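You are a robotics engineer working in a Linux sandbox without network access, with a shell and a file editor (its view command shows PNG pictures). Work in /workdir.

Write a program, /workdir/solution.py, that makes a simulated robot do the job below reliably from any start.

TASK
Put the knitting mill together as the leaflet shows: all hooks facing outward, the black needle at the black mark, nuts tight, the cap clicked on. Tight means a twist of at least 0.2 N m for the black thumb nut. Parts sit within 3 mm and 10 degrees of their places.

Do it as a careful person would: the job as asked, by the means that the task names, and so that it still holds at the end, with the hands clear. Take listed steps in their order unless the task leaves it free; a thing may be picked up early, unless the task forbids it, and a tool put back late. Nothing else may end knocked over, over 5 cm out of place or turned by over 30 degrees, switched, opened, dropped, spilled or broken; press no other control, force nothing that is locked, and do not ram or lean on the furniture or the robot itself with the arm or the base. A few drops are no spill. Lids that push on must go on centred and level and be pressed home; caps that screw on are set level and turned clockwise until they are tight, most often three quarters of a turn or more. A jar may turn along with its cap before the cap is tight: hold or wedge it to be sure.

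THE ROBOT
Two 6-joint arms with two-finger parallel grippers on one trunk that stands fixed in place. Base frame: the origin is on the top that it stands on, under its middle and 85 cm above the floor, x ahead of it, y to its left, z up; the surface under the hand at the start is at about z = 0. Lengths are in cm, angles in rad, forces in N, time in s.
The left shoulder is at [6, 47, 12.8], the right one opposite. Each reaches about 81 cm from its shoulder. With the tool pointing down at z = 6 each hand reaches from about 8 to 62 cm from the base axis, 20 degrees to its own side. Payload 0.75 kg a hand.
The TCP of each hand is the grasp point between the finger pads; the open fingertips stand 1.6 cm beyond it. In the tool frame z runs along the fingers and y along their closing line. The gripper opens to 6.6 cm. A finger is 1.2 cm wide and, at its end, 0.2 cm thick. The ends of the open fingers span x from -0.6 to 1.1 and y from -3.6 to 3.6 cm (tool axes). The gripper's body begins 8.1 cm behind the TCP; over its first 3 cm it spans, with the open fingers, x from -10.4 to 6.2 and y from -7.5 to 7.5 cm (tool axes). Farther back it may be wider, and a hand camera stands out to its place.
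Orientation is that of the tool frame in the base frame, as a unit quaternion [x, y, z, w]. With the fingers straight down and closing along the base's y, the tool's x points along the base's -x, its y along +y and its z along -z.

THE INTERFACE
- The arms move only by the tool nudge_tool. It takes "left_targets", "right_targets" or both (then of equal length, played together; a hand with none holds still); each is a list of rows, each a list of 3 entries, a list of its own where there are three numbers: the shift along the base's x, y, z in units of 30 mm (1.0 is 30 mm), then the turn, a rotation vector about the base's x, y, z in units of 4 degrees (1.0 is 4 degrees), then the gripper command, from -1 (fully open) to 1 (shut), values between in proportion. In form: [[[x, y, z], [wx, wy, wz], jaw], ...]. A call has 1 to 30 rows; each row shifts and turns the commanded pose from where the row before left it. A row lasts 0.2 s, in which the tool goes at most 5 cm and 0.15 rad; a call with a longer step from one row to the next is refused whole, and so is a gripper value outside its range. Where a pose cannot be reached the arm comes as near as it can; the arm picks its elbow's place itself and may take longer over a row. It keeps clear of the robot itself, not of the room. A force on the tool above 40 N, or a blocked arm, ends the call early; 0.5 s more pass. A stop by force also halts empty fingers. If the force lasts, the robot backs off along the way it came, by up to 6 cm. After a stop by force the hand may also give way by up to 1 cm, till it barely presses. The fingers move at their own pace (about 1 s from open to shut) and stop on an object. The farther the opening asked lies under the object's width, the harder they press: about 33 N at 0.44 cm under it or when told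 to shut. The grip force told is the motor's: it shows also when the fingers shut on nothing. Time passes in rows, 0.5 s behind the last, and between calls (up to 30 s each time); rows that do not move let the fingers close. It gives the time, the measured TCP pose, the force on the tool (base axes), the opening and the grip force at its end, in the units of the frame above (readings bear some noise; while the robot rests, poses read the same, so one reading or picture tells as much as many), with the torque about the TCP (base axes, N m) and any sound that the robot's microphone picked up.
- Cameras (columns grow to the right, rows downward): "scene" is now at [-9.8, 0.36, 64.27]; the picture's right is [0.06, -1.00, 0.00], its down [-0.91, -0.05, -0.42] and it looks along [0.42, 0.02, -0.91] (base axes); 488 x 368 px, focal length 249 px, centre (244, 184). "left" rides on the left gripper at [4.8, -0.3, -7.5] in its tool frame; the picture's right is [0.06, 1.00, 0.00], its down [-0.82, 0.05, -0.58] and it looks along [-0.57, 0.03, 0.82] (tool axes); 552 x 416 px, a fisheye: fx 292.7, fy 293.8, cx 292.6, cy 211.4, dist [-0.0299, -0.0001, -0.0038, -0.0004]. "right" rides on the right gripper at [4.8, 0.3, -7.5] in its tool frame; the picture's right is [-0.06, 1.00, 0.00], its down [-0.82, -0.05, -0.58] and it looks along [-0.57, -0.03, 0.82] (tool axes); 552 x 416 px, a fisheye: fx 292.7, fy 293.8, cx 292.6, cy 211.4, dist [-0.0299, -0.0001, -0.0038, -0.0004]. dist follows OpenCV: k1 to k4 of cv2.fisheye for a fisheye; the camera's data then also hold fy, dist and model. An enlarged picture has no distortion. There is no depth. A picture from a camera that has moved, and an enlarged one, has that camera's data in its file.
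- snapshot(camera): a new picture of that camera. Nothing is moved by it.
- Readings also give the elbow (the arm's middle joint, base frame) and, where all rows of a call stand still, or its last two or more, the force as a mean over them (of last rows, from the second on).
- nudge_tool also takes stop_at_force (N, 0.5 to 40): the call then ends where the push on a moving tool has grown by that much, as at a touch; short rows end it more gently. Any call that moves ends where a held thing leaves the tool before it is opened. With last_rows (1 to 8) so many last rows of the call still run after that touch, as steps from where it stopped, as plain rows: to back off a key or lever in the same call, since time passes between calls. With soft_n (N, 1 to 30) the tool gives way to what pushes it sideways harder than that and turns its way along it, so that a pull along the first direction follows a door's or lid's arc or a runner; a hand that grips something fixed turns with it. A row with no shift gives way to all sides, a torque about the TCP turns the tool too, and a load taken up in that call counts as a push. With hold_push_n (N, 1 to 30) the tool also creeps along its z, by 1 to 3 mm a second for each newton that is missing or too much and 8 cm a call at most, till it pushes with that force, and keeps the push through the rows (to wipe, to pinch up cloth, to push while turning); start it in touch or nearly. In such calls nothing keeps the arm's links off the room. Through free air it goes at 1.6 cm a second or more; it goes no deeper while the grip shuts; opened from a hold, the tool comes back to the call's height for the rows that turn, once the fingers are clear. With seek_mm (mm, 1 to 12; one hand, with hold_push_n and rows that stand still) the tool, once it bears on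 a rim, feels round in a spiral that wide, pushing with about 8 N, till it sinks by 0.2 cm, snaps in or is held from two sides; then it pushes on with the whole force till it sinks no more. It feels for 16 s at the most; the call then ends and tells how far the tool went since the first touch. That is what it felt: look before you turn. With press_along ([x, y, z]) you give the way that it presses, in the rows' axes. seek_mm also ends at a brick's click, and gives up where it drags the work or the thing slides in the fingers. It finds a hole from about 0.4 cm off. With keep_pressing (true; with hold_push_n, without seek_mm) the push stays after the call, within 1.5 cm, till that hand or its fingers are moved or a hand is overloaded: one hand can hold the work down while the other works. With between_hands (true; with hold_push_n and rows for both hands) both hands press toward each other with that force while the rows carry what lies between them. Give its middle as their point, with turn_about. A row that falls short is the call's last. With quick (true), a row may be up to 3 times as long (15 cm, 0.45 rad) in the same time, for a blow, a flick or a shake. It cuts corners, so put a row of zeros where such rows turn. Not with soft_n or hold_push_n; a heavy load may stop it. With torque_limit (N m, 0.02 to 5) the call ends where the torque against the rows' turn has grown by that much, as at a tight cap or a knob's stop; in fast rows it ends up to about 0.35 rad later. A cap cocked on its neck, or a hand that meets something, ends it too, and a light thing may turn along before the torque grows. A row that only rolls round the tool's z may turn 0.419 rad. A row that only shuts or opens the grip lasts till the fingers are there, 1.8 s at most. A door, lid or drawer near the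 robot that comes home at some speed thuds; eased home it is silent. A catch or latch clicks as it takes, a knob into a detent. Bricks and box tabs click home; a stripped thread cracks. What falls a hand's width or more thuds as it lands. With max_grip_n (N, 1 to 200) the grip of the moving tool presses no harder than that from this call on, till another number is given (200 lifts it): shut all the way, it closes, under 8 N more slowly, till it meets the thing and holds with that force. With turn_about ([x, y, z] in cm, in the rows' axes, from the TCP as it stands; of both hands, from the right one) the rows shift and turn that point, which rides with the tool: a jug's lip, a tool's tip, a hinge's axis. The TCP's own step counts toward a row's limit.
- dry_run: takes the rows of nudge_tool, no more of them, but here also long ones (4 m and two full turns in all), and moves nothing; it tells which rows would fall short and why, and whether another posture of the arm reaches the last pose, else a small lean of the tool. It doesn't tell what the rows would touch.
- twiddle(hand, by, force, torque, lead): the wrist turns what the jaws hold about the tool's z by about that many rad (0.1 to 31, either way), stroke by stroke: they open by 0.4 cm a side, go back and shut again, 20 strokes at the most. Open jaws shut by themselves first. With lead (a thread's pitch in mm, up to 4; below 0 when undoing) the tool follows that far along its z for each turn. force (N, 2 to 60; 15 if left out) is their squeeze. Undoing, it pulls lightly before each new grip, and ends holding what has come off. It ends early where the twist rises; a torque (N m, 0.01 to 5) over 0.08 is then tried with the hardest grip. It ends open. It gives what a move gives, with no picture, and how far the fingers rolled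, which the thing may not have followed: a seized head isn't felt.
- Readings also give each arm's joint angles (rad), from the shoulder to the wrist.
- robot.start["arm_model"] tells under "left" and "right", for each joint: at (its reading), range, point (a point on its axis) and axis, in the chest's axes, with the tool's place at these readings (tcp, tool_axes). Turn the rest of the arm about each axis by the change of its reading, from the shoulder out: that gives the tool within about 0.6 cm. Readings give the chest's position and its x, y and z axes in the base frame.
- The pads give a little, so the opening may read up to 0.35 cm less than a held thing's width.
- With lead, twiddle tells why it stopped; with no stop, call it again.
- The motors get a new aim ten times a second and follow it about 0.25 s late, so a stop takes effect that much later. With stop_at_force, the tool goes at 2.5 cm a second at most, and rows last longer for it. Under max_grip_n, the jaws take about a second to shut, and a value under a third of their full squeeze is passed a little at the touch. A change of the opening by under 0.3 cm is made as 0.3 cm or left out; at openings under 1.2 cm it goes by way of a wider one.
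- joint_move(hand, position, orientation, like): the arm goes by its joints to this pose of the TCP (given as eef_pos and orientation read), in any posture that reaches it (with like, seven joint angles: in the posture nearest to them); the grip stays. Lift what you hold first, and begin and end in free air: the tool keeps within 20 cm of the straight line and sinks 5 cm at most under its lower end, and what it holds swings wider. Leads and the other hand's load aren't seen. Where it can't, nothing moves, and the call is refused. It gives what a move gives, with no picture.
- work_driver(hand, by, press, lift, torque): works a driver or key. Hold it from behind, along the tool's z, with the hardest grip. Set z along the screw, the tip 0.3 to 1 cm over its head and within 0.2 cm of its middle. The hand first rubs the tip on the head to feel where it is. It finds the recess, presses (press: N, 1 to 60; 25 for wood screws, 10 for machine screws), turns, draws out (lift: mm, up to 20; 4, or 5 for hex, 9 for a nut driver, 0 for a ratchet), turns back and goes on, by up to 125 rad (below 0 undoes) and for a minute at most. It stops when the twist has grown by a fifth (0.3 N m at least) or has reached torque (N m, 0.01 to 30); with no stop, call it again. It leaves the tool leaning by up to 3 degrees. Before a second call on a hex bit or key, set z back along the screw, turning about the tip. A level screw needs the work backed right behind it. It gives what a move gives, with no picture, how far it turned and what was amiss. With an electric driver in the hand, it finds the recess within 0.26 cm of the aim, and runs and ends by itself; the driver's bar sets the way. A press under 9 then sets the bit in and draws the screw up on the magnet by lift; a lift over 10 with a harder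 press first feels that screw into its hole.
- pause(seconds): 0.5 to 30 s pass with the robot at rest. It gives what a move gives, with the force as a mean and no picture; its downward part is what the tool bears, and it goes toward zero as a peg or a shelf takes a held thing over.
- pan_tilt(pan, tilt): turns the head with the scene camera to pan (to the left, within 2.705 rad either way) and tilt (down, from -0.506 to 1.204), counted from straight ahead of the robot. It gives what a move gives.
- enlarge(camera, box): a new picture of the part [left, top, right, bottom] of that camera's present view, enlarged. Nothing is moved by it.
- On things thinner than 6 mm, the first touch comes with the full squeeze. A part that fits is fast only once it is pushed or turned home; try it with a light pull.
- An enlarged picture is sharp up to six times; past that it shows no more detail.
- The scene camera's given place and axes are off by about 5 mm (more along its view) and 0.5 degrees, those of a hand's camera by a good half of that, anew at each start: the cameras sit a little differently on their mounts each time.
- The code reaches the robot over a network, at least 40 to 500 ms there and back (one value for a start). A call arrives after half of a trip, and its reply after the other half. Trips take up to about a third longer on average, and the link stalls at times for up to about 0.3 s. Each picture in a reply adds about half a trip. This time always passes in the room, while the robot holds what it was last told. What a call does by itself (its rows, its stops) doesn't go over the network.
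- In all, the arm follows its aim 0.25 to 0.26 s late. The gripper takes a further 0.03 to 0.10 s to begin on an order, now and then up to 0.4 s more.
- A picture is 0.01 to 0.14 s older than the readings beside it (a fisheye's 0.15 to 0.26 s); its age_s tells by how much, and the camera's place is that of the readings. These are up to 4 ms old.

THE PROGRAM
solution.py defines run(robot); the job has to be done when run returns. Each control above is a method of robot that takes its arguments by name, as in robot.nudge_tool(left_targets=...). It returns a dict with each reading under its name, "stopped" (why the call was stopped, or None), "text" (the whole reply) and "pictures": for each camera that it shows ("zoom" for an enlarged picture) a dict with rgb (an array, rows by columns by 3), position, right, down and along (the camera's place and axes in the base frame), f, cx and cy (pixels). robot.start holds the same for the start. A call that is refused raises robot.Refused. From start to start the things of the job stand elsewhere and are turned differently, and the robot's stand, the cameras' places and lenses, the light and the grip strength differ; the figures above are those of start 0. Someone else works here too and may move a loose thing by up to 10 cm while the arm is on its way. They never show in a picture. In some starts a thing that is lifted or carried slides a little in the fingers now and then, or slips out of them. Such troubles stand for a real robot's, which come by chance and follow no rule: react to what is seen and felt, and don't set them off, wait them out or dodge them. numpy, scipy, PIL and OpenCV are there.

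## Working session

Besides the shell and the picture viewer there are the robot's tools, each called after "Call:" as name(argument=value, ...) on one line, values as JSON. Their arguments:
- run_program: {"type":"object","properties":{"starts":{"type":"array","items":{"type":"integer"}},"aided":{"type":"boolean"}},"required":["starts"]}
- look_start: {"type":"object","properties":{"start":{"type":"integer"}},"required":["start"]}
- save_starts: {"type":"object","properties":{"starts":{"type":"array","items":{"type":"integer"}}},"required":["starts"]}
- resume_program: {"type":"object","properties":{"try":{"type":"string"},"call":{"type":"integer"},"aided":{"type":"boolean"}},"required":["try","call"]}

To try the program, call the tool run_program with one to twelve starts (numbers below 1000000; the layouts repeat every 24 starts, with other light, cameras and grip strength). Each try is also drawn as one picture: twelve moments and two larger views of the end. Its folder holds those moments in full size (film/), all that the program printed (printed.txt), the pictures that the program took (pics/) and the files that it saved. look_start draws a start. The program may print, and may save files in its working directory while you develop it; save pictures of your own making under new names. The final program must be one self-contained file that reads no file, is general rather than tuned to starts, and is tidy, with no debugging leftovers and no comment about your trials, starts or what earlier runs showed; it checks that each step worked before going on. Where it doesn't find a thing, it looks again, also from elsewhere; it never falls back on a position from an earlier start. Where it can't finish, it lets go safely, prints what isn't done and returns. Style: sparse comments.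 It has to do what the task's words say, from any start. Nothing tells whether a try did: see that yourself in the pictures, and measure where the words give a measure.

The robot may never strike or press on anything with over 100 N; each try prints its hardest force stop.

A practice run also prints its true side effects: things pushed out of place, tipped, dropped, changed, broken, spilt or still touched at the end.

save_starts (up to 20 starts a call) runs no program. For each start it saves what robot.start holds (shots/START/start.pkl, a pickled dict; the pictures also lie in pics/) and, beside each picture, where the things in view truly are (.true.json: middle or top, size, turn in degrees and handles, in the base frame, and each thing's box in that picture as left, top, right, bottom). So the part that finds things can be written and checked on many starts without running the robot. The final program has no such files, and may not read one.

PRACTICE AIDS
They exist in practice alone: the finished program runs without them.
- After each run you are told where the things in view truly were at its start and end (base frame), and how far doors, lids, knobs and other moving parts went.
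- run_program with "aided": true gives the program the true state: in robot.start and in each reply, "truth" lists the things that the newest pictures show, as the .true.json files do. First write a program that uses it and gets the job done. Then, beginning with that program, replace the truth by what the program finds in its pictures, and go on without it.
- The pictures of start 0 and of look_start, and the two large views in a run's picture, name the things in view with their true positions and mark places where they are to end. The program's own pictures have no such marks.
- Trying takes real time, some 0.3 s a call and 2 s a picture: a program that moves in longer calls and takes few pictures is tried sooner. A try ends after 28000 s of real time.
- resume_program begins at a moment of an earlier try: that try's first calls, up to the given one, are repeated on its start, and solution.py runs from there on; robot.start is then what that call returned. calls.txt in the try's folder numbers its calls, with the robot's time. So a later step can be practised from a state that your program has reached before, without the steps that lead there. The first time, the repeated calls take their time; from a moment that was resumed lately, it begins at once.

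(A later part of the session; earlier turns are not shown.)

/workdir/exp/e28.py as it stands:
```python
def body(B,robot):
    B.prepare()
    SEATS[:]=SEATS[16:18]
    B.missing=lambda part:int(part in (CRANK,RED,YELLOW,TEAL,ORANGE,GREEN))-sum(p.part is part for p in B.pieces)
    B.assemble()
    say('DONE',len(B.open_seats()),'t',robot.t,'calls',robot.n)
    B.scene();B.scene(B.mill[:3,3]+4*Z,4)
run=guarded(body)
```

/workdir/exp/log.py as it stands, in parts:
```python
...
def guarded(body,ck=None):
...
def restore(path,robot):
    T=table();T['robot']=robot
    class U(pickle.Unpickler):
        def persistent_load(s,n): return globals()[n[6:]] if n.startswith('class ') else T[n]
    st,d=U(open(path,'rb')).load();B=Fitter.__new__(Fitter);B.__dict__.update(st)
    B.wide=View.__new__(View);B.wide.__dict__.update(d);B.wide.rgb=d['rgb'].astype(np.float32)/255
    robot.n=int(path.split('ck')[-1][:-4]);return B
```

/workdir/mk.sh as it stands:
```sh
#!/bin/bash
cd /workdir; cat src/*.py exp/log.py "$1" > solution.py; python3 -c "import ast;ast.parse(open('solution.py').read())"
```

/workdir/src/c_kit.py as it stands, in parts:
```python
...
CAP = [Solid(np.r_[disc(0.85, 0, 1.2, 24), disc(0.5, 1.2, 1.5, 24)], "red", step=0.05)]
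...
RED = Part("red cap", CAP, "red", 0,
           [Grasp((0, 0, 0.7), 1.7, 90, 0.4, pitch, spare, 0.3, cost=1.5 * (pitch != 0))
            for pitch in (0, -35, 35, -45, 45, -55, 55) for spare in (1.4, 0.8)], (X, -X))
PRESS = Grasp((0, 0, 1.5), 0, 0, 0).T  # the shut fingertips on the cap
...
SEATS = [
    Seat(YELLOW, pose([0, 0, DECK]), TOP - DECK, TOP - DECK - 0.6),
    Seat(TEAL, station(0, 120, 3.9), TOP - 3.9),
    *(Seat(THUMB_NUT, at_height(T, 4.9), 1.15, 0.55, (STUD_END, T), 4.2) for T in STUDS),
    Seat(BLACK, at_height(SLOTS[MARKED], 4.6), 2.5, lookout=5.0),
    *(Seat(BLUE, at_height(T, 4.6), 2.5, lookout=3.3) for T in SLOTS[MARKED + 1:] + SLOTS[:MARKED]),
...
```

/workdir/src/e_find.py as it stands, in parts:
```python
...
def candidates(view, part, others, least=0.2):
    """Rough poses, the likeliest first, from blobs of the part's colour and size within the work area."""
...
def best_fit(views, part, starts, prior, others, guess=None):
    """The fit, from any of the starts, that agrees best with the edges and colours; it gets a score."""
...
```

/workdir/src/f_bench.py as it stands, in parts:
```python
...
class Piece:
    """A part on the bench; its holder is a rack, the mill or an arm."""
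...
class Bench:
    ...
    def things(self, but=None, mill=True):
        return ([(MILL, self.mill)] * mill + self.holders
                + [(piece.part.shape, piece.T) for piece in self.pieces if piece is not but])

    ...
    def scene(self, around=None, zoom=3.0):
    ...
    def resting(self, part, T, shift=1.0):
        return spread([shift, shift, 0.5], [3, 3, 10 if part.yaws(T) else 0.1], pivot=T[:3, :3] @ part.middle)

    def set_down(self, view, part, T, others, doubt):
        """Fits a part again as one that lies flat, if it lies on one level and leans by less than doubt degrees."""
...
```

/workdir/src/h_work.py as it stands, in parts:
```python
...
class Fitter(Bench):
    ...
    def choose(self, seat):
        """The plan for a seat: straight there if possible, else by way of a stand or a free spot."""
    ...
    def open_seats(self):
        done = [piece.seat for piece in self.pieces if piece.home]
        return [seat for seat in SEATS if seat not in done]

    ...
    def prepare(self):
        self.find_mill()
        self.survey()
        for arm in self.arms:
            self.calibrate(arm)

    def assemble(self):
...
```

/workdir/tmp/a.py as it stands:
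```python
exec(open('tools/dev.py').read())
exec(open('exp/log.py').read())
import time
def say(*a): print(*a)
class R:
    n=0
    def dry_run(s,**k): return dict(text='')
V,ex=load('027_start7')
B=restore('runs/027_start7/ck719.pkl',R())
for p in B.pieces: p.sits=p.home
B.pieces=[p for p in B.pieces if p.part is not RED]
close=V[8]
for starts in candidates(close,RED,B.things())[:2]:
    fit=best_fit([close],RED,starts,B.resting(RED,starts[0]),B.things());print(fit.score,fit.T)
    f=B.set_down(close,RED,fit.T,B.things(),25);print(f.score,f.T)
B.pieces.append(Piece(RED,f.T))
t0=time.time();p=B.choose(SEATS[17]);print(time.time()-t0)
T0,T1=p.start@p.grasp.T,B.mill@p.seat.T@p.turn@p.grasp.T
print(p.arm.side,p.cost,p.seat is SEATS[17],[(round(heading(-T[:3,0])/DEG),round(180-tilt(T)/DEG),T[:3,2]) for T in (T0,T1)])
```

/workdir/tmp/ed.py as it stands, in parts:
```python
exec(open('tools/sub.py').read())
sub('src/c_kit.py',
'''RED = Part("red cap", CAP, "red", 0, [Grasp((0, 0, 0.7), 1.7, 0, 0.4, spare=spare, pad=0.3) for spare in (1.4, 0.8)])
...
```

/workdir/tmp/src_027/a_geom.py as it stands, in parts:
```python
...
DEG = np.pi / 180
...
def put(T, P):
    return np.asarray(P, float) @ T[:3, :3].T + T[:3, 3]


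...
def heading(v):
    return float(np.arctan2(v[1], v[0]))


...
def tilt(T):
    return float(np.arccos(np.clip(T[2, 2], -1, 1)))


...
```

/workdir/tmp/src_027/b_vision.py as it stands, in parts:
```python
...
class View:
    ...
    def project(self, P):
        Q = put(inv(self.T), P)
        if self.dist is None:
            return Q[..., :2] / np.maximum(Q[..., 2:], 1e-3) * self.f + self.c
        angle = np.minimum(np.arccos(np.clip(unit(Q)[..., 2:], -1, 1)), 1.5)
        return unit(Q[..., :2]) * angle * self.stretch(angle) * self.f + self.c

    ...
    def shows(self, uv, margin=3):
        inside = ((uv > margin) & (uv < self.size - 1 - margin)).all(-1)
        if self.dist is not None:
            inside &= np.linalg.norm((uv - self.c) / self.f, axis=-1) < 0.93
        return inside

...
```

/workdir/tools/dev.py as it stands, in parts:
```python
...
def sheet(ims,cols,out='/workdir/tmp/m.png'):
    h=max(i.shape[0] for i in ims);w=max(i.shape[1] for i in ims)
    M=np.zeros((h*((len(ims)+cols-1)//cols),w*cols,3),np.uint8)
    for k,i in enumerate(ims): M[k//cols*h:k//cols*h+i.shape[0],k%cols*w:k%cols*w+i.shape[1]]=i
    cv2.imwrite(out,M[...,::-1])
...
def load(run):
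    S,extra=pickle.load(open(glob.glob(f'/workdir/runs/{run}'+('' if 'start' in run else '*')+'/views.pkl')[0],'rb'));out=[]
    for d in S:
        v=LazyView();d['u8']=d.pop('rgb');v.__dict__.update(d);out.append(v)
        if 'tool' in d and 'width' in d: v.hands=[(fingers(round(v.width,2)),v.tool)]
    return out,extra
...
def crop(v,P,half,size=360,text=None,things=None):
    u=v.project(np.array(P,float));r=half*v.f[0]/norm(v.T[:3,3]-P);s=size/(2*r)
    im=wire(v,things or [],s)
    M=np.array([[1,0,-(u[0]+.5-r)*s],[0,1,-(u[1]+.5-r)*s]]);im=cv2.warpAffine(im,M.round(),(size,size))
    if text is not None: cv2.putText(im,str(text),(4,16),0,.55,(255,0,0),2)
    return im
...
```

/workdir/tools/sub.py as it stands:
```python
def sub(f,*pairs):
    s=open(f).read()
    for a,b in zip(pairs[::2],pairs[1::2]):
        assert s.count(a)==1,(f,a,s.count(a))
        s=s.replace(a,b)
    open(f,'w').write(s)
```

```bash
cd /workdir && cat >> tmp/a.py <<'E'
E
sed -i 's/^t0=time.time();p=B.choose.*$/pc=B.pieces[-1];pts=B.obstacles(pc)\nfor g in RED.grasps[::2]:\n  for turn in RED.turns:\n    T=pc.T@turn@g.T\n    if abs(T[2,1])<.1 and T[2,2]<-.3: print(round(heading(-T[:3,0])\/DEG),round(180-tilt(T)\/DEG),T[:3,2],[(a.angles(T),stance_cost(B,a,T,g.opening,HOVER,pts)) for a in B.arms],room(T,g.opening,pts),put(T,PALM[0].corners)[:,2].min())\nfor g in RED.grasps[::2]: print([min(stance_cost(B,a,raised(B.mill@SEATS[17].T@t@g.T,.3),2.4,4.3,pts) for t in RED.turns) for a in B.arms])\nprint(B.arms[1].limits,B.arms[1].points)\nsys.exit()/' tmp/a.py && python3 tmp/a.py
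```

```text
0.9519956418569275 [[  0.07  -0.03   1.     3.48]
 [  1.     0.04  -0.06 -12.4 ]
 [ -0.04   1.     0.03   1.11]
 [  0.     0.     0.     1.  ]]
0.9384346675432282 [[  0.07  -0.     1.     3.54]
 [  1.     0.    -0.07 -12.46]
 [ -0.     1.     0.     0.84]
 [  0.     0.     0.     1.  ]]
176 55 [-0.81  0.05 -0.58] [(None, inf), (array([ 1.2 ,  0.47,  2.02,  0.9 ,  1.23, -2.4 ]), inf)] -2.3610582050771454 1.3255946810751245
-4 55 [-0.81  0.05 -0.58] [(None, inf), (array([1.19, 0.48, 2.02, 0.89, 1.23, 0.73]), inf)] -2.4484029685475903 -2.594023736916022
176 45 [-0.7   0.05 -0.71] [(None, inf), (array([ 1.26,  0.38,  2.05,  0.79,  1.11, -2.28]), inf)] -2.2597640323041945 3.2140378497507376
-4 45 [-0.7   0.05 -0.71] [(None, inf), (array([1.25, 0.39, 2.04, 0.79, 1.11, 0.85]), inf)] -2.449618188697473 -0.16491270464348884
176 35 [-0.57  0.04 -0.82] [(None, inf), (array([ 1.34,  0.31,  2.06,  0.66,  1.  , -2.12]), inf)] -0.37666756742719176 5.030135220820726
-4 35 [-0.57  0.04 -0.82] [(None, inf), (array([1.32, 0.32, 2.06, 0.66, 1.  , 1.01]), inf)] -2.4454752515483893 2.2945202327872076
[np.float64(0.6451370354790299), np.float64(0.026204468227545765)]
[np.float64(3.7696292342686943), np.float64(0.7660599244683621)]
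[np.float64(3.645420118053103), np.float64(0.3661976455865342)]
[np.float64(3.38386571999194), np.float64(0.9086853077065002)]
[np.float64(2.3336472321079267), np.float64(0.8724899803819731)]
[np.float64(3.4074645782372097), np.float64(1.2179808802726773)]
[np.float64(2.771719010776132), np.float64(1.3683534053935862)]
[[-3.01  3.01]
 [-1.78  1.18]
 [ 0.42  3.07]
 [-3.01  3.01]
 [ 0.25  2.16]
 [-3.01  3.01]] [[  6.   -47.     8.  ]
 [  6.   -47.    12.8 ]
 [ 11.52 -46.97  42.89]
 [ 30.45 -46.88  49.33]
 [ 39.92 -46.84  52.55]
 [ 39.84 -46.8   42.08]]
```

```bash
cd /workdir && python3 - <<'E'
exec(open('tools/sub.py').read())
sub('src/c_kit.py','''for pitch in (0, -35, 35, -45, 45, -55, 55) for spare''','''for pitch in (0, -40, 40, -50, 50, -90, 90) for spare''')
E
cat > tmp/a.py <<'E'
exec(open('tools/dev.py').read())
exec(open('exp/log.py').read())
import time
def say(*a): print(*a)
class R:
    n=0
    def dry_run(s,**k): return dict(text='')
V,ex=load('027_start7')
B=restore('runs/027_start7/ck49.pkl',R())
B2=restore('runs/027_start7/ck719.pkl',R())
for B in (B,B2):
  for p in B.pieces: p.sits=p.home
  B.pieces=[p for p in B.pieces if p.part is not RED]
  close=V[8]
  for starts in candidates(close,RED,B.things())[:1]:
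    fit=best_fit([close],RED,starts,B.resting(RED,starts[0]),B.things())
    f=B.set_down(close,RED,fit.T,B.things(),25)
  B.pieces.append(Piece(RED,f.T))
  for k in range(3):
    t0=time.time();p=B.choose(SEATS[17]);print(time.time()-t0)
    T0,T1=p.start@p.grasp.T,B.mill@p.seat.T@p.turn@p.grasp.T
    print(p.arm.side,p.cost,p.seat is SEATS[17],[(round(heading(-T[:3,0])/DEG),round(180-tilt(T)/DEG),T[:3,3],T[:3,2]) for T in (T0,T1)])
    p.piece.T=B.mill@p.seat.T@p.turn
    if p.seat is SEATS[17]: break
E
python3 tmp/a.py
```

```text
14.760603427886963
right 7.253104083731562 False [(-4, 0, array([  4.54, -12.53,   1.94]), array([ 0., -0., -1.])), (0, 0, array([ 25.25, -25.  ,   2.85]), array([-0., -0., -1.]))]
0.7465906143188477
right 2.293431693529944 True [(0, 40, array([ 25.89, -25.  ,   2.4 ]), array([-0.64, -0.  , -0.77])), (-160, 50, array([19.23, -7.63,  8.34]), array([-0.72, -0.26, -0.64]))]
17.97941565513611
right 7.643993220218597 False [(-4, 0, array([  4.54, -12.53,   1.94]), array([ 0., -0., -1.])), (0, 0, array([ 29.25, -29.  ,   2.85]), array([-0., -0., -1.]))]
0.6377637386322021
right 2.712035651130079 True [(0, 40, array([ 29.89, -29.  ,   2.4 ]), array([-0.64, -0.  , -0.77])), (98, 50, array([18.18, -8.09,  8.34]), array([-0.1 ,  0.76, -0.64]))]
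```

```bash
cd /workdir && ./mk.sh exp/e28.py
```

```text
(no output)
```

Call:
run_program(starts=[4,7,15])

```text
start 4: the program ran to its end; ended at 102 s after 49 calls; force stops 0; side effects: none; picture: runs/028_start4/film.png
truly, at the start (base frame, cm): yellow gear ring middle [31.6, 26.0, 1.6], turned 78.0 degrees; teal clamp ring middle [24.8, -24.0, 1.4], turned -50.0 degrees; black hook needle middle [11.0, 21.4, 4.5], turned 180.0 degrees; blue hook needle middle [11.0, 17.8, 4.5], turned 180.0 degrees; blue hook needle middle [11.0, 14.2, 4.5], turned 180.0 degrees; blue hook needle middle [11.0, -14.2, 4.5], turned 180.0 degrees; blue hook needle middle [11.0, -17.8, 4.5], turned 180.0 degrees; blue hook needle middle [11.0, -21.4, 4.5], turned 180.0 degrees; blue hook needle middle [11.0, -25.0, 4.5], turned 180.0 degrees; blue hook needle middle [11.0, -28.6, 4.5], turned 180.0 degrees; blue hook needle middle [11.0, -32.2, 4.5], turned 180.0 degrees; blue hook needle middle [11.0, 32.2, 4.5], turned 180.0 degrees; blue hook needle middle [11.0, 28.6, 4.5], turned 180.0 degrees; blue hook needle middle [11.0, 25.0, 4.5], turned 180.0 degrees; white crank wheel middle [10.9, -2.8, 4.2], turned -90.0 degrees; green yarn guide middle [21.2, 24.6, 1.5], turned 4.0 degrees
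truly, at the end (base frame, cm): yellow gear ring middle [31.6, 26.0, 1.6], turned 78.0 degrees; teal clamp ring middle [24.8, -24.0, 1.4], turned -50.0 degrees; black hook needle middle [11.0, 21.4, 4.5], turned 180.0 degrees; blue hook needle middle [11.0, 17.8, 4.5], turned 180.0 degrees; blue hook needle middle [11.0, 14.2, 4.5], turned 180.0 degrees; blue hook needle middle [11.0, -14.2, 4.5], turned 180.0 degrees; blue hook needle middle [11.0, -17.8, 4.5], turned 180.0 degrees; blue hook needle middle [11.0, -21.4, 4.5], turned 180.0 degrees; blue hook needle middle [11.0, -25.0, 4.5], turned 180.0 degrees; blue hook needle middle [11.0, -28.6, 4.5], turned 180.0 degrees; blue hook needle middle [11.0, -32.2, 4.5], turned 180.0 degrees; blue hook needle middle [11.0, 32.2, 4.5], turned 180.0 degrees; blue hook needle middle [11.0, 28.6, 4.5], turned 180.0 degrees; blue hook needle middle [11.0, 25.0, 4.5], turned 180.0 degrees; white crank wheel middle [10.9, -2.8, 4.2], turned -90.0 degrees; green yarn guide middle [21.2, 24.6, 1.5], turned 4.0 degrees
Traceback (most recent call last):
  File "solution.py", line 1835, in run
    try: body(B,robot)
         ~~~~^^^^^^^^^
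  File "solution.py", line 1869, in body
    B.assemble()
    ~~~~~~~~~~^^
  File "solution.py", line 1771, in assemble
    checkpoint(self, SEATS.index(seat))  #D
    ~~~~~~~~~~^^^^^^^^^^^^^^^^^^^^^^^^^
  File "solution.py", line 1856, in checkpoint
    P(open('ck%d.pkl'%B.robot.n,'wb')).dump((B.__dict__,d));B.wide=wide
    ~~~~~~~~~~~~~~~~~~~~~~~~~~~~~~~~~~~~~~~^^^^^^^^^^^^^^^^
AttributeError: Can't get local object 'body.<locals>.<lambda>'

start 7: the program ran to its end; ended at 110 s after 49 calls; force stops 0; side effects: none; picture: runs/028_start7/film.png
truly, at the start (base frame, cm): yellow gear ring middle [22.8, 37.4, 1.3], turned 39.0 degrees; teal clamp ring middle [24.8, -24.0, 1.4], turned -50.0 degrees; black hook needle middle [11.1, 21.4, 4.5], turned 180.0 degrees; blue hook needle middle [11.0, 17.8, 4.5], turned 180.0 degrees; blue hook needle middle [11.0, 14.2, 4.5], turned 180.0 degrees; blue hook needle middle [11.0, -14.2, 4.5], turned 180.0 degrees; blue hook needle middle [11.0, -17.8, 4.5], turned 180.0 degrees; blue hook needle middle [11.0, -21.4, 4.5], turned 180.0 degrees; blue hook needle middle [11.0, -25.0, 4.5], turned 180.0 degrees; blue hook needle middle [11.0, -28.6, 4.5], turned 180.0 degrees; blue hook needle middle [11.0, -32.2, 4.5], turned 180.0 degrees; blue hook needle middle [11.1, 32.2, 4.5], turned 180.0 degrees; blue hook needle middle [11.1, 28.6, 4.5], turned 180.0 degrees; blue hook needle middle [11.1, 25.0, 4.5], turned 180.0 degrees; white crank wheel middle [10.9, -2.8, 4.2], turned -90.0 degrees; green yarn guide middle [24.6, 15.3, 1.5], turned -111.0 degrees
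truly, at the end (base frame, cm): yellow gear ring middle [22.8, 37.4, 1.3], turned 39.0 degrees; teal clamp ring middle [24.8, -24.0, 1.4], turned -50.0 degrees; black hook needle middle [11.1, 21.4, 4.5], turned 180.0 degrees; blue hook needle middle [11.0, 17.8, 4.5], turned 180.0 degrees; blue hook needle middle [11.0, 14.2, 4.5], turned 180.0 degrees; blue hook needle middle [11.0, -14.2, 4.5], turned 180.0 degrees; blue hook needle middle [11.0, -17.8, 4.5], turned 180.0 degrees; blue hook needle middle [11.0, -21.4, 4.5], turned 180.0 degrees; blue hook needle middle [11.0, -25.0, 4.5], turned 180.0 degrees; blue hook needle middle [11.0, -28.6, 4.5], turned 180.0 degrees; blue hook needle middle [11.0, -32.2, 4.5], turned 180.0 degrees; blue hook needle middle [11.1, 32.2, 4.5], turned 180.0 degrees; blue hook needle middle [11.1, 28.6, 4.5], turned 180.0 degrees; blue hook needle middle [11.1, 25.0, 4.5], turned 180.0 degrees; white crank wheel middle [10.9, -2.8, 4.2], turned -90.0 degrees; green yarn guide middle [24.6, 15.3, 1.5], turned -111.0 degrees
Traceback (most recent call last):
  File "solution.py", line 1835, in run
    try: body(B,robot)
         ~~~~^^^^^^^^^
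  File "solution.py", line 1869, in body
    B.assemble()
    ~~~~~~~~~~^^
  File "solution.py", line 1771, in assemble
    checkpoint(self, SEATS.index(seat))  #D
    ~~~~~~~~~~^^^^^^^^^^^^^^^^^^^^^^^^^
  File "solution.py", line 1856, in checkpoint
    P(open('ck%d.pkl'%B.robot.n,'wb')).dump((B.__dict__,d));B.wide=wide
    ~~~~~~~~~~~~~~~~~~~~~~~~~~~~~~~~~~~~~~~^^^^^^^^^^^^^^^^
AttributeError: Can't get local object 'body.<locals>.<lambda>'

start 15: the program ran to its end; ended at 105 s after 53 calls; force stops 0; side effects: none; picture: runs/028_start15/film.png
truly, at the start (base frame, cm): yellow gear ring middle [23.1, 29.5, 1.6], turned 165.0 degrees; teal clamp ring middle [24.8, -24.0, 1.4], turned -50.0 degrees; black hook needle middle [11.0, 21.4, 4.5], turned -180.0 degrees; blue hook needle middle [11.0, 17.8, 4.5], turned -180.0 degrees; blue hook needle middle [11.0, 14.2, 4.5], turned -180.0 degrees; blue hook needle middle [11.0, -14.2, 4.5], turned -180.0 degrees; blue hook needle middle [11.0, -17.8, 4.5], turned -180.0 degrees; blue hook needle middle [11.0, -21.4, 4.5], turned -180.0 degrees; blue hook needle middle [11.0, -25.0, 4.5], turned -180.0 degrees; blue hook needle middle [11.0, -28.6, 4.5], turned -180.0 degrees; blue hook needle middle [11.0, -32.2, 4.5], turned -180.0 degrees; blue hook needle middle [11.0, 32.2, 4.5], turned -180.0 degrees; blue hook needle middle [11.0, 28.6, 4.5], turned -180.0 degrees; blue hook needle middle [11.0, 25.0, 4.5], turned -180.0 degrees; white crank wheel middle [10.9, -2.8, 4.2], turned -90.0 degrees; green yarn guide middle [35.6, 24.7, 1.3], turned 113.0 degrees
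truly, at the end (base frame, cm): yellow gear ring middle [23.1, 29.5, 1.6], turned 165.0 degrees; teal clamp ring middle [24.8, -24.0, 1.4], turned -50.0 degrees; black hook needle middle [11.0, 21.4, 4.5], turned -180.0 degrees; blue hook needle middle [11.0, 17.8, 4.5], turned -180.0 degrees; blue hook needle middle [11.0, 14.2, 4.5], turned -180.0 degrees; blue hook needle middle [11.0, -14.2, 4.5], turned -180.0 degrees; blue hook needle middle [11.0, -17.8, 4.5], turned -180.0 degrees; blue hook needle middle [11.0, -21.4, 4.5], turned -180.0 degrees; blue hook needle middle [11.0, -25.0, 4.5], turned -180.0 degrees; blue hook needle middle [11.0, -28.6, 4.5], turned -180.0 degrees; blue hook needle middle [11.0, -32.2, 4.5], turned -180.0 degrees; blue hook needle middle [11.0, 32.2, 4.5], turned -180.0 degrees; blue hook needle middle [11.0, 28.6, 4.5], turned -180.0 degrees; blue hook needle middle [11.0, 25.0, 4.5], turned -180.0 degrees; white crank wheel middle [10.9, -2.8, 4.2], turned -90.0 degrees; green yarn guide middle [35.6, 24.7, 1.3], turned 113.0 degrees
Traceback (most recent call last):
  File "solution.py", line 1835, in run
    try: body(B,robot)
         ~~~~^^^^^^^^^
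  File "solution.py", line 1869, in body
    B.assemble()
    ~~~~~~~~~~^^
  File "solution.py", line 1771, in assemble
    checkpoint(self, SEATS.index(seat))  #D
    ~~~~~~~~~~^^^^^^^^^^^^^^^^^^^^^^^^^
  File "solution.py", line 1856, in checkpoint
    P(open('ck%d.pkl'%B.robot.n,'wb')).dump((B.__dict__,d));B.wide=wide
    ~~~~~~~~~~~~~~~~~~~~~~~~~~~~~~~~~~~~~~~^^^^^^^^^^^^^^^^
AttributeError: Can't get local object 'body.<locals>.<lambda>'
```

```bash
cd /workdir && cat > exp/e28.py <<'E'
ALL=list(SEATS)
def body(B,robot):
    B.prepare()
    Fitter.open_seats=lambda s:[x for x in SEATS[16:18] if x not in [p.seat for p in s.pieces if p.home]]
    B.assemble()
    say('DONE',len(B.open_seats()),'t',robot.t,'calls',robot.n)
    B.scene();B.scene(B.mill[:3,3]+4*Z,4)
run=guarded(body)
E
./mk.sh exp/e28.py
```

```text
(no output)
```

Call:
run_program(starts=[4,7])

```text
start 4: the program ran to its end; ended at 317 s after 191 calls; force stops 0; side effects: none; picture: runs/029_start4/film.png
truly, at the start (base frame, cm): yellow gear ring middle [31.6, 26.0, 1.6], turned 78.0 degrees; teal clamp ring middle [24.8, -24.0, 1.4], turned -50.0 degrees; black hook needle middle [11.0, 21.4, 4.5], turned 180.0 degrees; blue hook needle middle [11.0, 17.8, 4.5], turned 180.0 degrees; blue hook needle middle [11.0, 14.2, 4.5], turned 180.0 degrees; blue hook needle middle [11.0, -14.2, 4.5], turned 180.0 degrees; blue hook needle middle [11.0, -17.8, 4.5], turned 180.0 degrees; blue hook needle middle [11.0, -21.4, 4.5], turned 180.0 degrees; blue hook needle middle [11.0, -25.0, 4.5], turned 180.0 degrees; blue hook needle middle [11.0, -28.6, 4.5], turned 180.0 degrees; blue hook needle middle [11.0, -32.2, 4.5], turned 180.0 degrees; blue hook needle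 middle [11.0, 32.2, 4.5], turned 180.0 degrees; blue hook needle middle [11.0, 28.6, 4.5], turned 180.0 degrees; blue hook needle middle [11.0, 25.0, 4.5], turned 180.0 degrees; white crank wheel middle [10.9, -2.8, 4.2], turned -90.0 degrees; green yarn guide middle [21.2, 24.6, 1.5], turned 4.0 degrees
truly, at the end (base frame, cm): yellow gear ring middle [31.6, 26.0, 1.6], turned 78.0 degrees; teal clamp ring middle [24.8, -24.0, 1.4], turned -50.0 degrees; black hook needle middle [11.1, 21.4, 4.5], turned 180.0 degrees; blue hook needle middle [11.1, 17.8, 4.5], turned 180.0 degrees; blue hook needle middle [11.1, 14.2, 4.5], turned 180.0 degrees; blue hook needle middle [11.0, -14.2, 4.5], turned 180.0 degrees; blue hook needle middle [11.0, -17.8, 4.5], turned 180.0 degrees; blue hook needle middle [11.0, -21.4, 4.5], turned 180.0 degrees; blue hook needle middle [11.0, -25.0, 4.5], turned 180.0 degrees; blue hook needle middle [11.0, -28.6, 4.5], turned 180.0 degrees; blue hook needle middle [11.0, -32.2, 4.5], turned 180.0 degrees; blue hook needle middle [11.1, 32.2, 4.5], turned 180.0 degrees; blue hook needle middle [11.1, 28.6, 4.5], turned 180.0 degrees; blue hook needle middle [11.1, 25.0, 4.5], turned 180.0 degrees; white crank wheel middle [18.0, -7.1, 5.6], turned -93.0 degrees; green yarn guide middle [21.2, 24.6, 1.5], turned 4.0 degrees

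start 7: the program ran to its end; ended at 315 s after 181 calls; force stops 0; side effects: none; picture: runs/029_start7/film.png
truly, at the start (base frame, cm): yellow gear ring middle [22.8, 37.4, 1.3], turned 39.0 degrees; teal clamp ring middle [24.8, -24.0, 1.4], turned -50.0 degrees; black hook needle middle [11.1, 21.4, 4.5], turned 180.0 degrees; blue hook needle middle [11.0, 17.8, 4.5], turned 180.0 degrees; blue hook needle middle [11.0, 14.2, 4.5], turned 180.0 degrees; blue hook needle middle [11.0, -14.2, 4.5], turned 180.0 degrees; blue hook needle middle [11.0, -17.8, 4.5], turned 180.0 degrees; blue hook needle middle [11.0, -21.4, 4.5], turned 180.0 degrees; blue hook needle middle [11.0, -25.0, 4.5], turned 180.0 degrees; blue hook needle middle [11.0, -28.6, 4.5], turned 180.0 degrees; blue hook needle middle [11.0, -32.2, 4.5], turned 180.0 degrees; blue hook needle middle [11.1, 32.2, 4.5], turned 180.0 degrees; blue hook needle middle [11.1, 28.6, 4.5], turned 180.0 degrees; blue hook needle middle [11.1, 25.0, 4.5], turned 180.0 degrees; white crank wheel middle [10.9, -2.8, 4.2], turned -90.0 degrees; green yarn guide middle [24.6, 15.3, 1.5], turned -111.0 degrees
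truly, at the end (base frame, cm): yellow gear ring middle [22.8, 37.5, 1.3], turned 39.0 degrees; teal clamp ring middle [24.8, -24.0, 1.4], turned -50.0 degrees; black hook needle middle [11.0, 21.4, 4.5], turned 180.0 degrees; blue hook needle middle [11.0, 17.8, 4.5], turned 180.0 degrees; blue hook needle middle [11.0, 14.2, 4.5], turned 180.0 degrees; blue hook needle middle [11.0, -14.2, 4.5], turned 180.0 degrees; blue hook needle middle [11.0, -17.8, 4.5], turned 180.0 degrees; blue hook needle middle [11.0, -21.4, 4.5], turned 180.0 degrees; blue hook needle middle [11.0, -25.0, 4.5], turned 180.0 degrees; blue hook needle middle [11.0, -28.6, 4.5], turned 180.0 degrees; blue hook needle middle [11.0, -32.2, 4.5], turned 180.0 degrees; blue hook needle middle [11.1, 32.2, 4.5], turned 180.0 degrees; blue hook needle middle [11.1, 28.6, 4.5], turned 180.0 degrees; blue hook needle middle [11.1, 25.0, 4.5], turned 180.0 degrees; white crank wheel middle [18.0, -7.2, 5.6], turned -92.0 degrees; green yarn guide middle [24.6, 15.3, 1.5], turned -111.0 degrees
```

```bash
cd /workdir && for s in 4 7; do echo "#### $s"; sed -n '/^== 17/,$p' runs/029_start$s/log.txt | grep "^==\|^!!\|lower\|press\|HEARD\|check\|in hand\|width\|inspect\|DONE\|landmark\|review" | cut -c1-140; cat runs/029_start$s/printed.txt; done
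```

```text
#### 4
== 17 red cap right cost 11.17 t 140.7 call 78 staged yaw/lean [(-125, 20), (180, 0)]
  inspect 0.60 0.18 0.93 [-0.5 -0.5 -1.6 -1.1  1.  -4.6]
  width 1.81 [ 0.1  0.1  0.7  0.2 -0.   0. ]
  in hand 0.41 0.05 [ 0.5  0.4 -0.4  0.5 -0.2  0. ] slid 0.60 [  0.2  -6.3   1.7 -17.7  -0.1   0. ] width 1.62
   lower 0.10 [ 0.5 -0.7  0.5 -0.1 -0.3  0.1] [1.7, 1.2, 5.4] []
   lower -0.20 [ 0.4 -0.2 -1.6  0.1 -0.2  0.2] [-0.5, 0.4, 5.7] []
== 17 red cap right cost 2.53 t 186.2 call 97  yaw/lean [(180, 50), (120, 40)]
  inspect 0.71 0.29 0.94 [ 0.6  1.  -0.8  2.8 10.2 -9.9]
== 17 red cap right cost 3.68 t 190.1 call 99  yaw/lean [(172, 50), (120, 50)]
  inspect 0.67 0.24 0.93 [  0.6   0.7   0.4   1.    2.6 -10.9]
  width 1.62 [ 0.1  0.5  1.3  0.1  0.2 -0.1]
  in hand 0.37 0.04 [-0.1  1.6 -0.2  0.8 -0.1 -0.1] slid 0.46 [-0.9 -5.5 -8.5  0.9  0.3  0.1] width 1.62
   landmark 1.72 [ 0.4 -0.2  0. ]
   [37 landmark]
   lower 0.65 [ 0.6 -0.1  7.  -0.   0.   0.1] [0.0, 3.0, 4.4] []
   lower 0.30 [ 0.  -0.3  2.7 -0.2 -0.  -0.2] [0.5, -1.5, 5.7] []
   lower 0.00 [-0.2 -0.2  2.7 -0.3 -0.4  0. ] [-0.2, 10.4, 10.6] []
  check 0.00 0.00 0.00 [0. 0. 0. 0. 0. 0.]
!! the red cap is not on its seat t 219.2 call 119 [[], []]
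  review white crank wheel 0.67 0.66 [ 0.2 -0.3 -0.3  0.4 -0.9  0.2]
  review red cap 0.00 0.00 [0. 0. 0. 0. 0. 0.]
== 17 red cap right cost 4.80 t 228.1 call 133  yaw/lean [(-87, 53), (120, 40)]
  inspect 0.71 0.34 0.94 [-0.3 -0.2 -0.4  1.2  1.9  0. ]
  width 1.62 [-2.3 -1.4 -1.8 -0.3  0.4 -0.1]
  in hand 0.61 0.27 [-0.   0.8  0.4  0.4 -0.8 -0.7] slid 0.63 [-0.3  0.3  1.7 -5.5 -0.1 -0.1] width 1.62
   landmark 0.00 [0. 0. 0.]
   [53 landmark]
   lower 0.65 [ 0.1  0.2  8.1  0.1 -0.  -0.1] [-0.9, 1.3, 4.5] []
   lower 0.30 [ 0.6 -0.2  6.  -0.1 -0.  -0.2] [-0.4, 0.5, 6.8] []
   lower 0.00 [ 0.7 -0.4  0.9 -0.1 -0.  -0.1] [0.1, 7.2, 8.4] []
  check 0.74 0.46 0.83 [-0.1  0.2  2.  -0.  -0.   0.3]
  check 0.71 0.43 0.81 [ 0.1 -0.   2.1 -0.3 -1.7 -2.5]
   press 0 [ 0.3 -0.   2.9  0.2 -0.   0.1] [0.4, 0.4, 4.8]
   press 4 [ 0.2 -0.2  1.1  0.1  0.1 -0.4] [-0.6, -3.4, 7.5]
   press 8 [ 0.3 -0.2  1.1  0.   0.  -0.3] [-0.2, -3.2, 10.9]
   press 12 [-0.  -0.1  1.  -0.  -0.2 -0.1] [1.6, -1.7, 16.6]
   press 16 [ 0.1  0.   0.9  0.  -0.2 -0.1] [0.0, 3.0, 21.7]
   HEARD snap
   press 20 [ 0.  -0.5 -0.2 -0.   0.2 -0. ] [0.0, -2.0, 19.5]
  review white crank wheel 0.52 0.56 [-0.1 -0.3 -0.4  0.3 -0.4  0.3]
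  review red cap 0.74 0.85 [ 0.1 -0.1  0.  -0.  -0.  -0. ]
DONE 0 t 309.9 calls 189
#### 7
== 17 red cap right cost 7.39 t 166.1 call 93 staged yaw/lean [(-4, 0), (0, 0)]
  inspect 0.88 0.59 0.94 [ 1.3  0.5 -1.8  0.1 -0.8  0.1]
  width 1.61 [-0.7  0.  -0.1  0.2 -0.  -0. ]
  in hand 0.71 0.48 [ 0.   1.2  0.9 -1.7  0.1  0. ] slid 0.72 [ 0.   1.5  1.1 -2.3  0.2  0. ] width 1.61
   lower 0.10 [ 0.5 -0.5  1.6 -0.2 -0.3 -0.5] [1.0, 0.0, 6.9] []
   lower -0.20 [ 0.1 -0.6 -0.8  0.2 -0.3  0. ] [-0.6, 1.7, 12.1] []
== 17 red cap right cost 2.43 t 212.2 call 111  yaw/lean [(180, 50), (120, 40)]
  inspect 0.78 0.47 0.88 [ 0.2 -1.1  0.7 -0.2 -0.4  0. ]
  width 1.61 [-0.1 -0.5  0.6 -0.2  0.3  0.1]
  in hand 0.69 0.37 [-0.1 -1.5 -0.1 -6.7 -0.2 -0.2] slid 0.64 [-0.2  0.1  1.3 -0.4  0.2  0.2] width 1.61
   landmark 0.00 [0. 0. 0.]
   [49 landmark]
   lower 0.65 [ 0.2 -0.2  7.7  0.3  0.  -0. ] [-1.3, -9.6, 0.2] []
   lower 0.30 [ 0.6 -0.4  7.1  0.2 -0.2 -0.2] [0.8, -5.7, 3.6] []
   lower 0.00 [ 1.1 -0.5  6.9  0.1 -0.4 -0.3] [0.1, 0.4, 6.9] []
  in hand 0.66 0.36 [-0.2  0.1  1.1 -0.2 -0.2 -0.1] slid 0.67 [-0.2  0.2  1.4 -0.6  0.1  0.1] width 1.61
   landmark 0.00 [0. 0. 0.]
   [53 landmark]
   lower 0.65 [ 0.2 -0.1  7.6  0.3 -0.1 -0. ] [0.6, 2.8, 3.8] []
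   lower 0.30 [ 0.3 -0.1  4.   0.2 -0.1 -0. ] [0.6, 3.1, 4.5] []
   lower 0.00 [ 0.5 -0.5  1.4  0.3 -0.3 -0.1] [0.0, 4.3, 7.6] []
  check 0.84 0.57 0.89 [-0.2 -0.6  1.4 -1.4 -0.6 -0.8]
  check 0.70 0.43 0.79 [-0.1  0.1  1.8 -0.4 -0.4  0. ]
   press 0 [ 0.1 -0.5  1.1  0.1 -0.   0.1] [1.3, 1.5, 8.2]
   press 4 [ 0.1 -0.2  1.   0.2 -0.   0.1] [-1.7, -7.6, 6.7]
   press 8 [ 0.1 -0.1  0.9  0.1 -0.   0.1] [-3.2, -12.1, 7.4]
   press 12 [-0.  -0.   1.   0.  -0.2  0.1] [0.4, -4.4, 11.6]
   press 16 [ 0.1  0.   0.9  0.  -0.2  0.1] [-1.1, -3.5, 16.5]
   HEARD snap
   press 20 [ 0.  -0.4 -0.1 -0.1 -0.2  0.1] [-0.3, 0.5, 21.4]
  review white crank wheel 0.58 0.65 [-0.6 -0.6 -0.4  0.3 -0.5  0.7]
  review red cap 0.67 0.80 [ 0.1 -0.  -0.  -0.  -0.1  0. ]
DONE 0 t 306.9 calls 179
```

```bash
cd /workdir && grep -n "red cap" runs/029_start4/log.txt | cut -c1-120 | head -30; cat > tmp/a.py <<'E'
exec(open('tools/dev.py').read())
V,ex=load('029_start4')
ims=[]
P=np.array([14.2,-6.7,1.6])
for i,v in enumerate(V[:12]):
    if v.tag=='scene' and v.f[0]>900 and v.shows(v.project(P),40): ims.append(crop(v,P,2.5,size=280,text=i))
for i,v in enumerate(V):
    if v.tag in('red cap',): ims.append(crop(v,put(v.T0,RED.middle),2.5,size=280,text=i,things=[(CAP,v.T0)]))
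print(len(ims))
sheet(ims[:15],5)
E
python3 tmp/a.py
```

```text
15:  spot red cap 0.69 [14.18 -6.73  1.75]
26:red cap [125.  -84.2  17.5  34.4 106.9 106.8]
89:== 17 red cap right cost 11.17 t 140.7 call 78 staged yaw/lean [(-125, 20), (180, 0)]
90:   [30 red cap]
97:   [32 red cap]
106:== 17 red cap right cost 2.53 t 186.2 call 97  yaw/lean [(180, 50), (120, 40)]
107:   [33 red cap]
110:== 17 red cap right cost 3.68 t 190.1 call 99  yaw/lean [(172, 50), (120, 50)]
111:   [34 red cap]
118:   [36 red cap]
129:   [38 red cap]
131:!! the red cap is not on its seat t 219.2 call 119 [[], []]
138:  review red cap 0.00 0.00 [0. 0. 0. 0. 0. 0.]
148:  spot red cap 0.92 [17.18 -0.95  3.06]
158:red cap [ 162.9  -27.2   31.    25.6 -113.5 -113. ]
164:== 17 red cap right cost 4.80 t 228.1 call 133  yaw/lean [(-87, 53), (120, 40)]
165:   [50 red cap]
172:   [52 red cap]
186:   [54 red cap]
189:   [55 red cap]
208:  review red cap 0.74 0.85 [ 0.1 -0.1  0.  -0.  -0.  -0. ]
12
```

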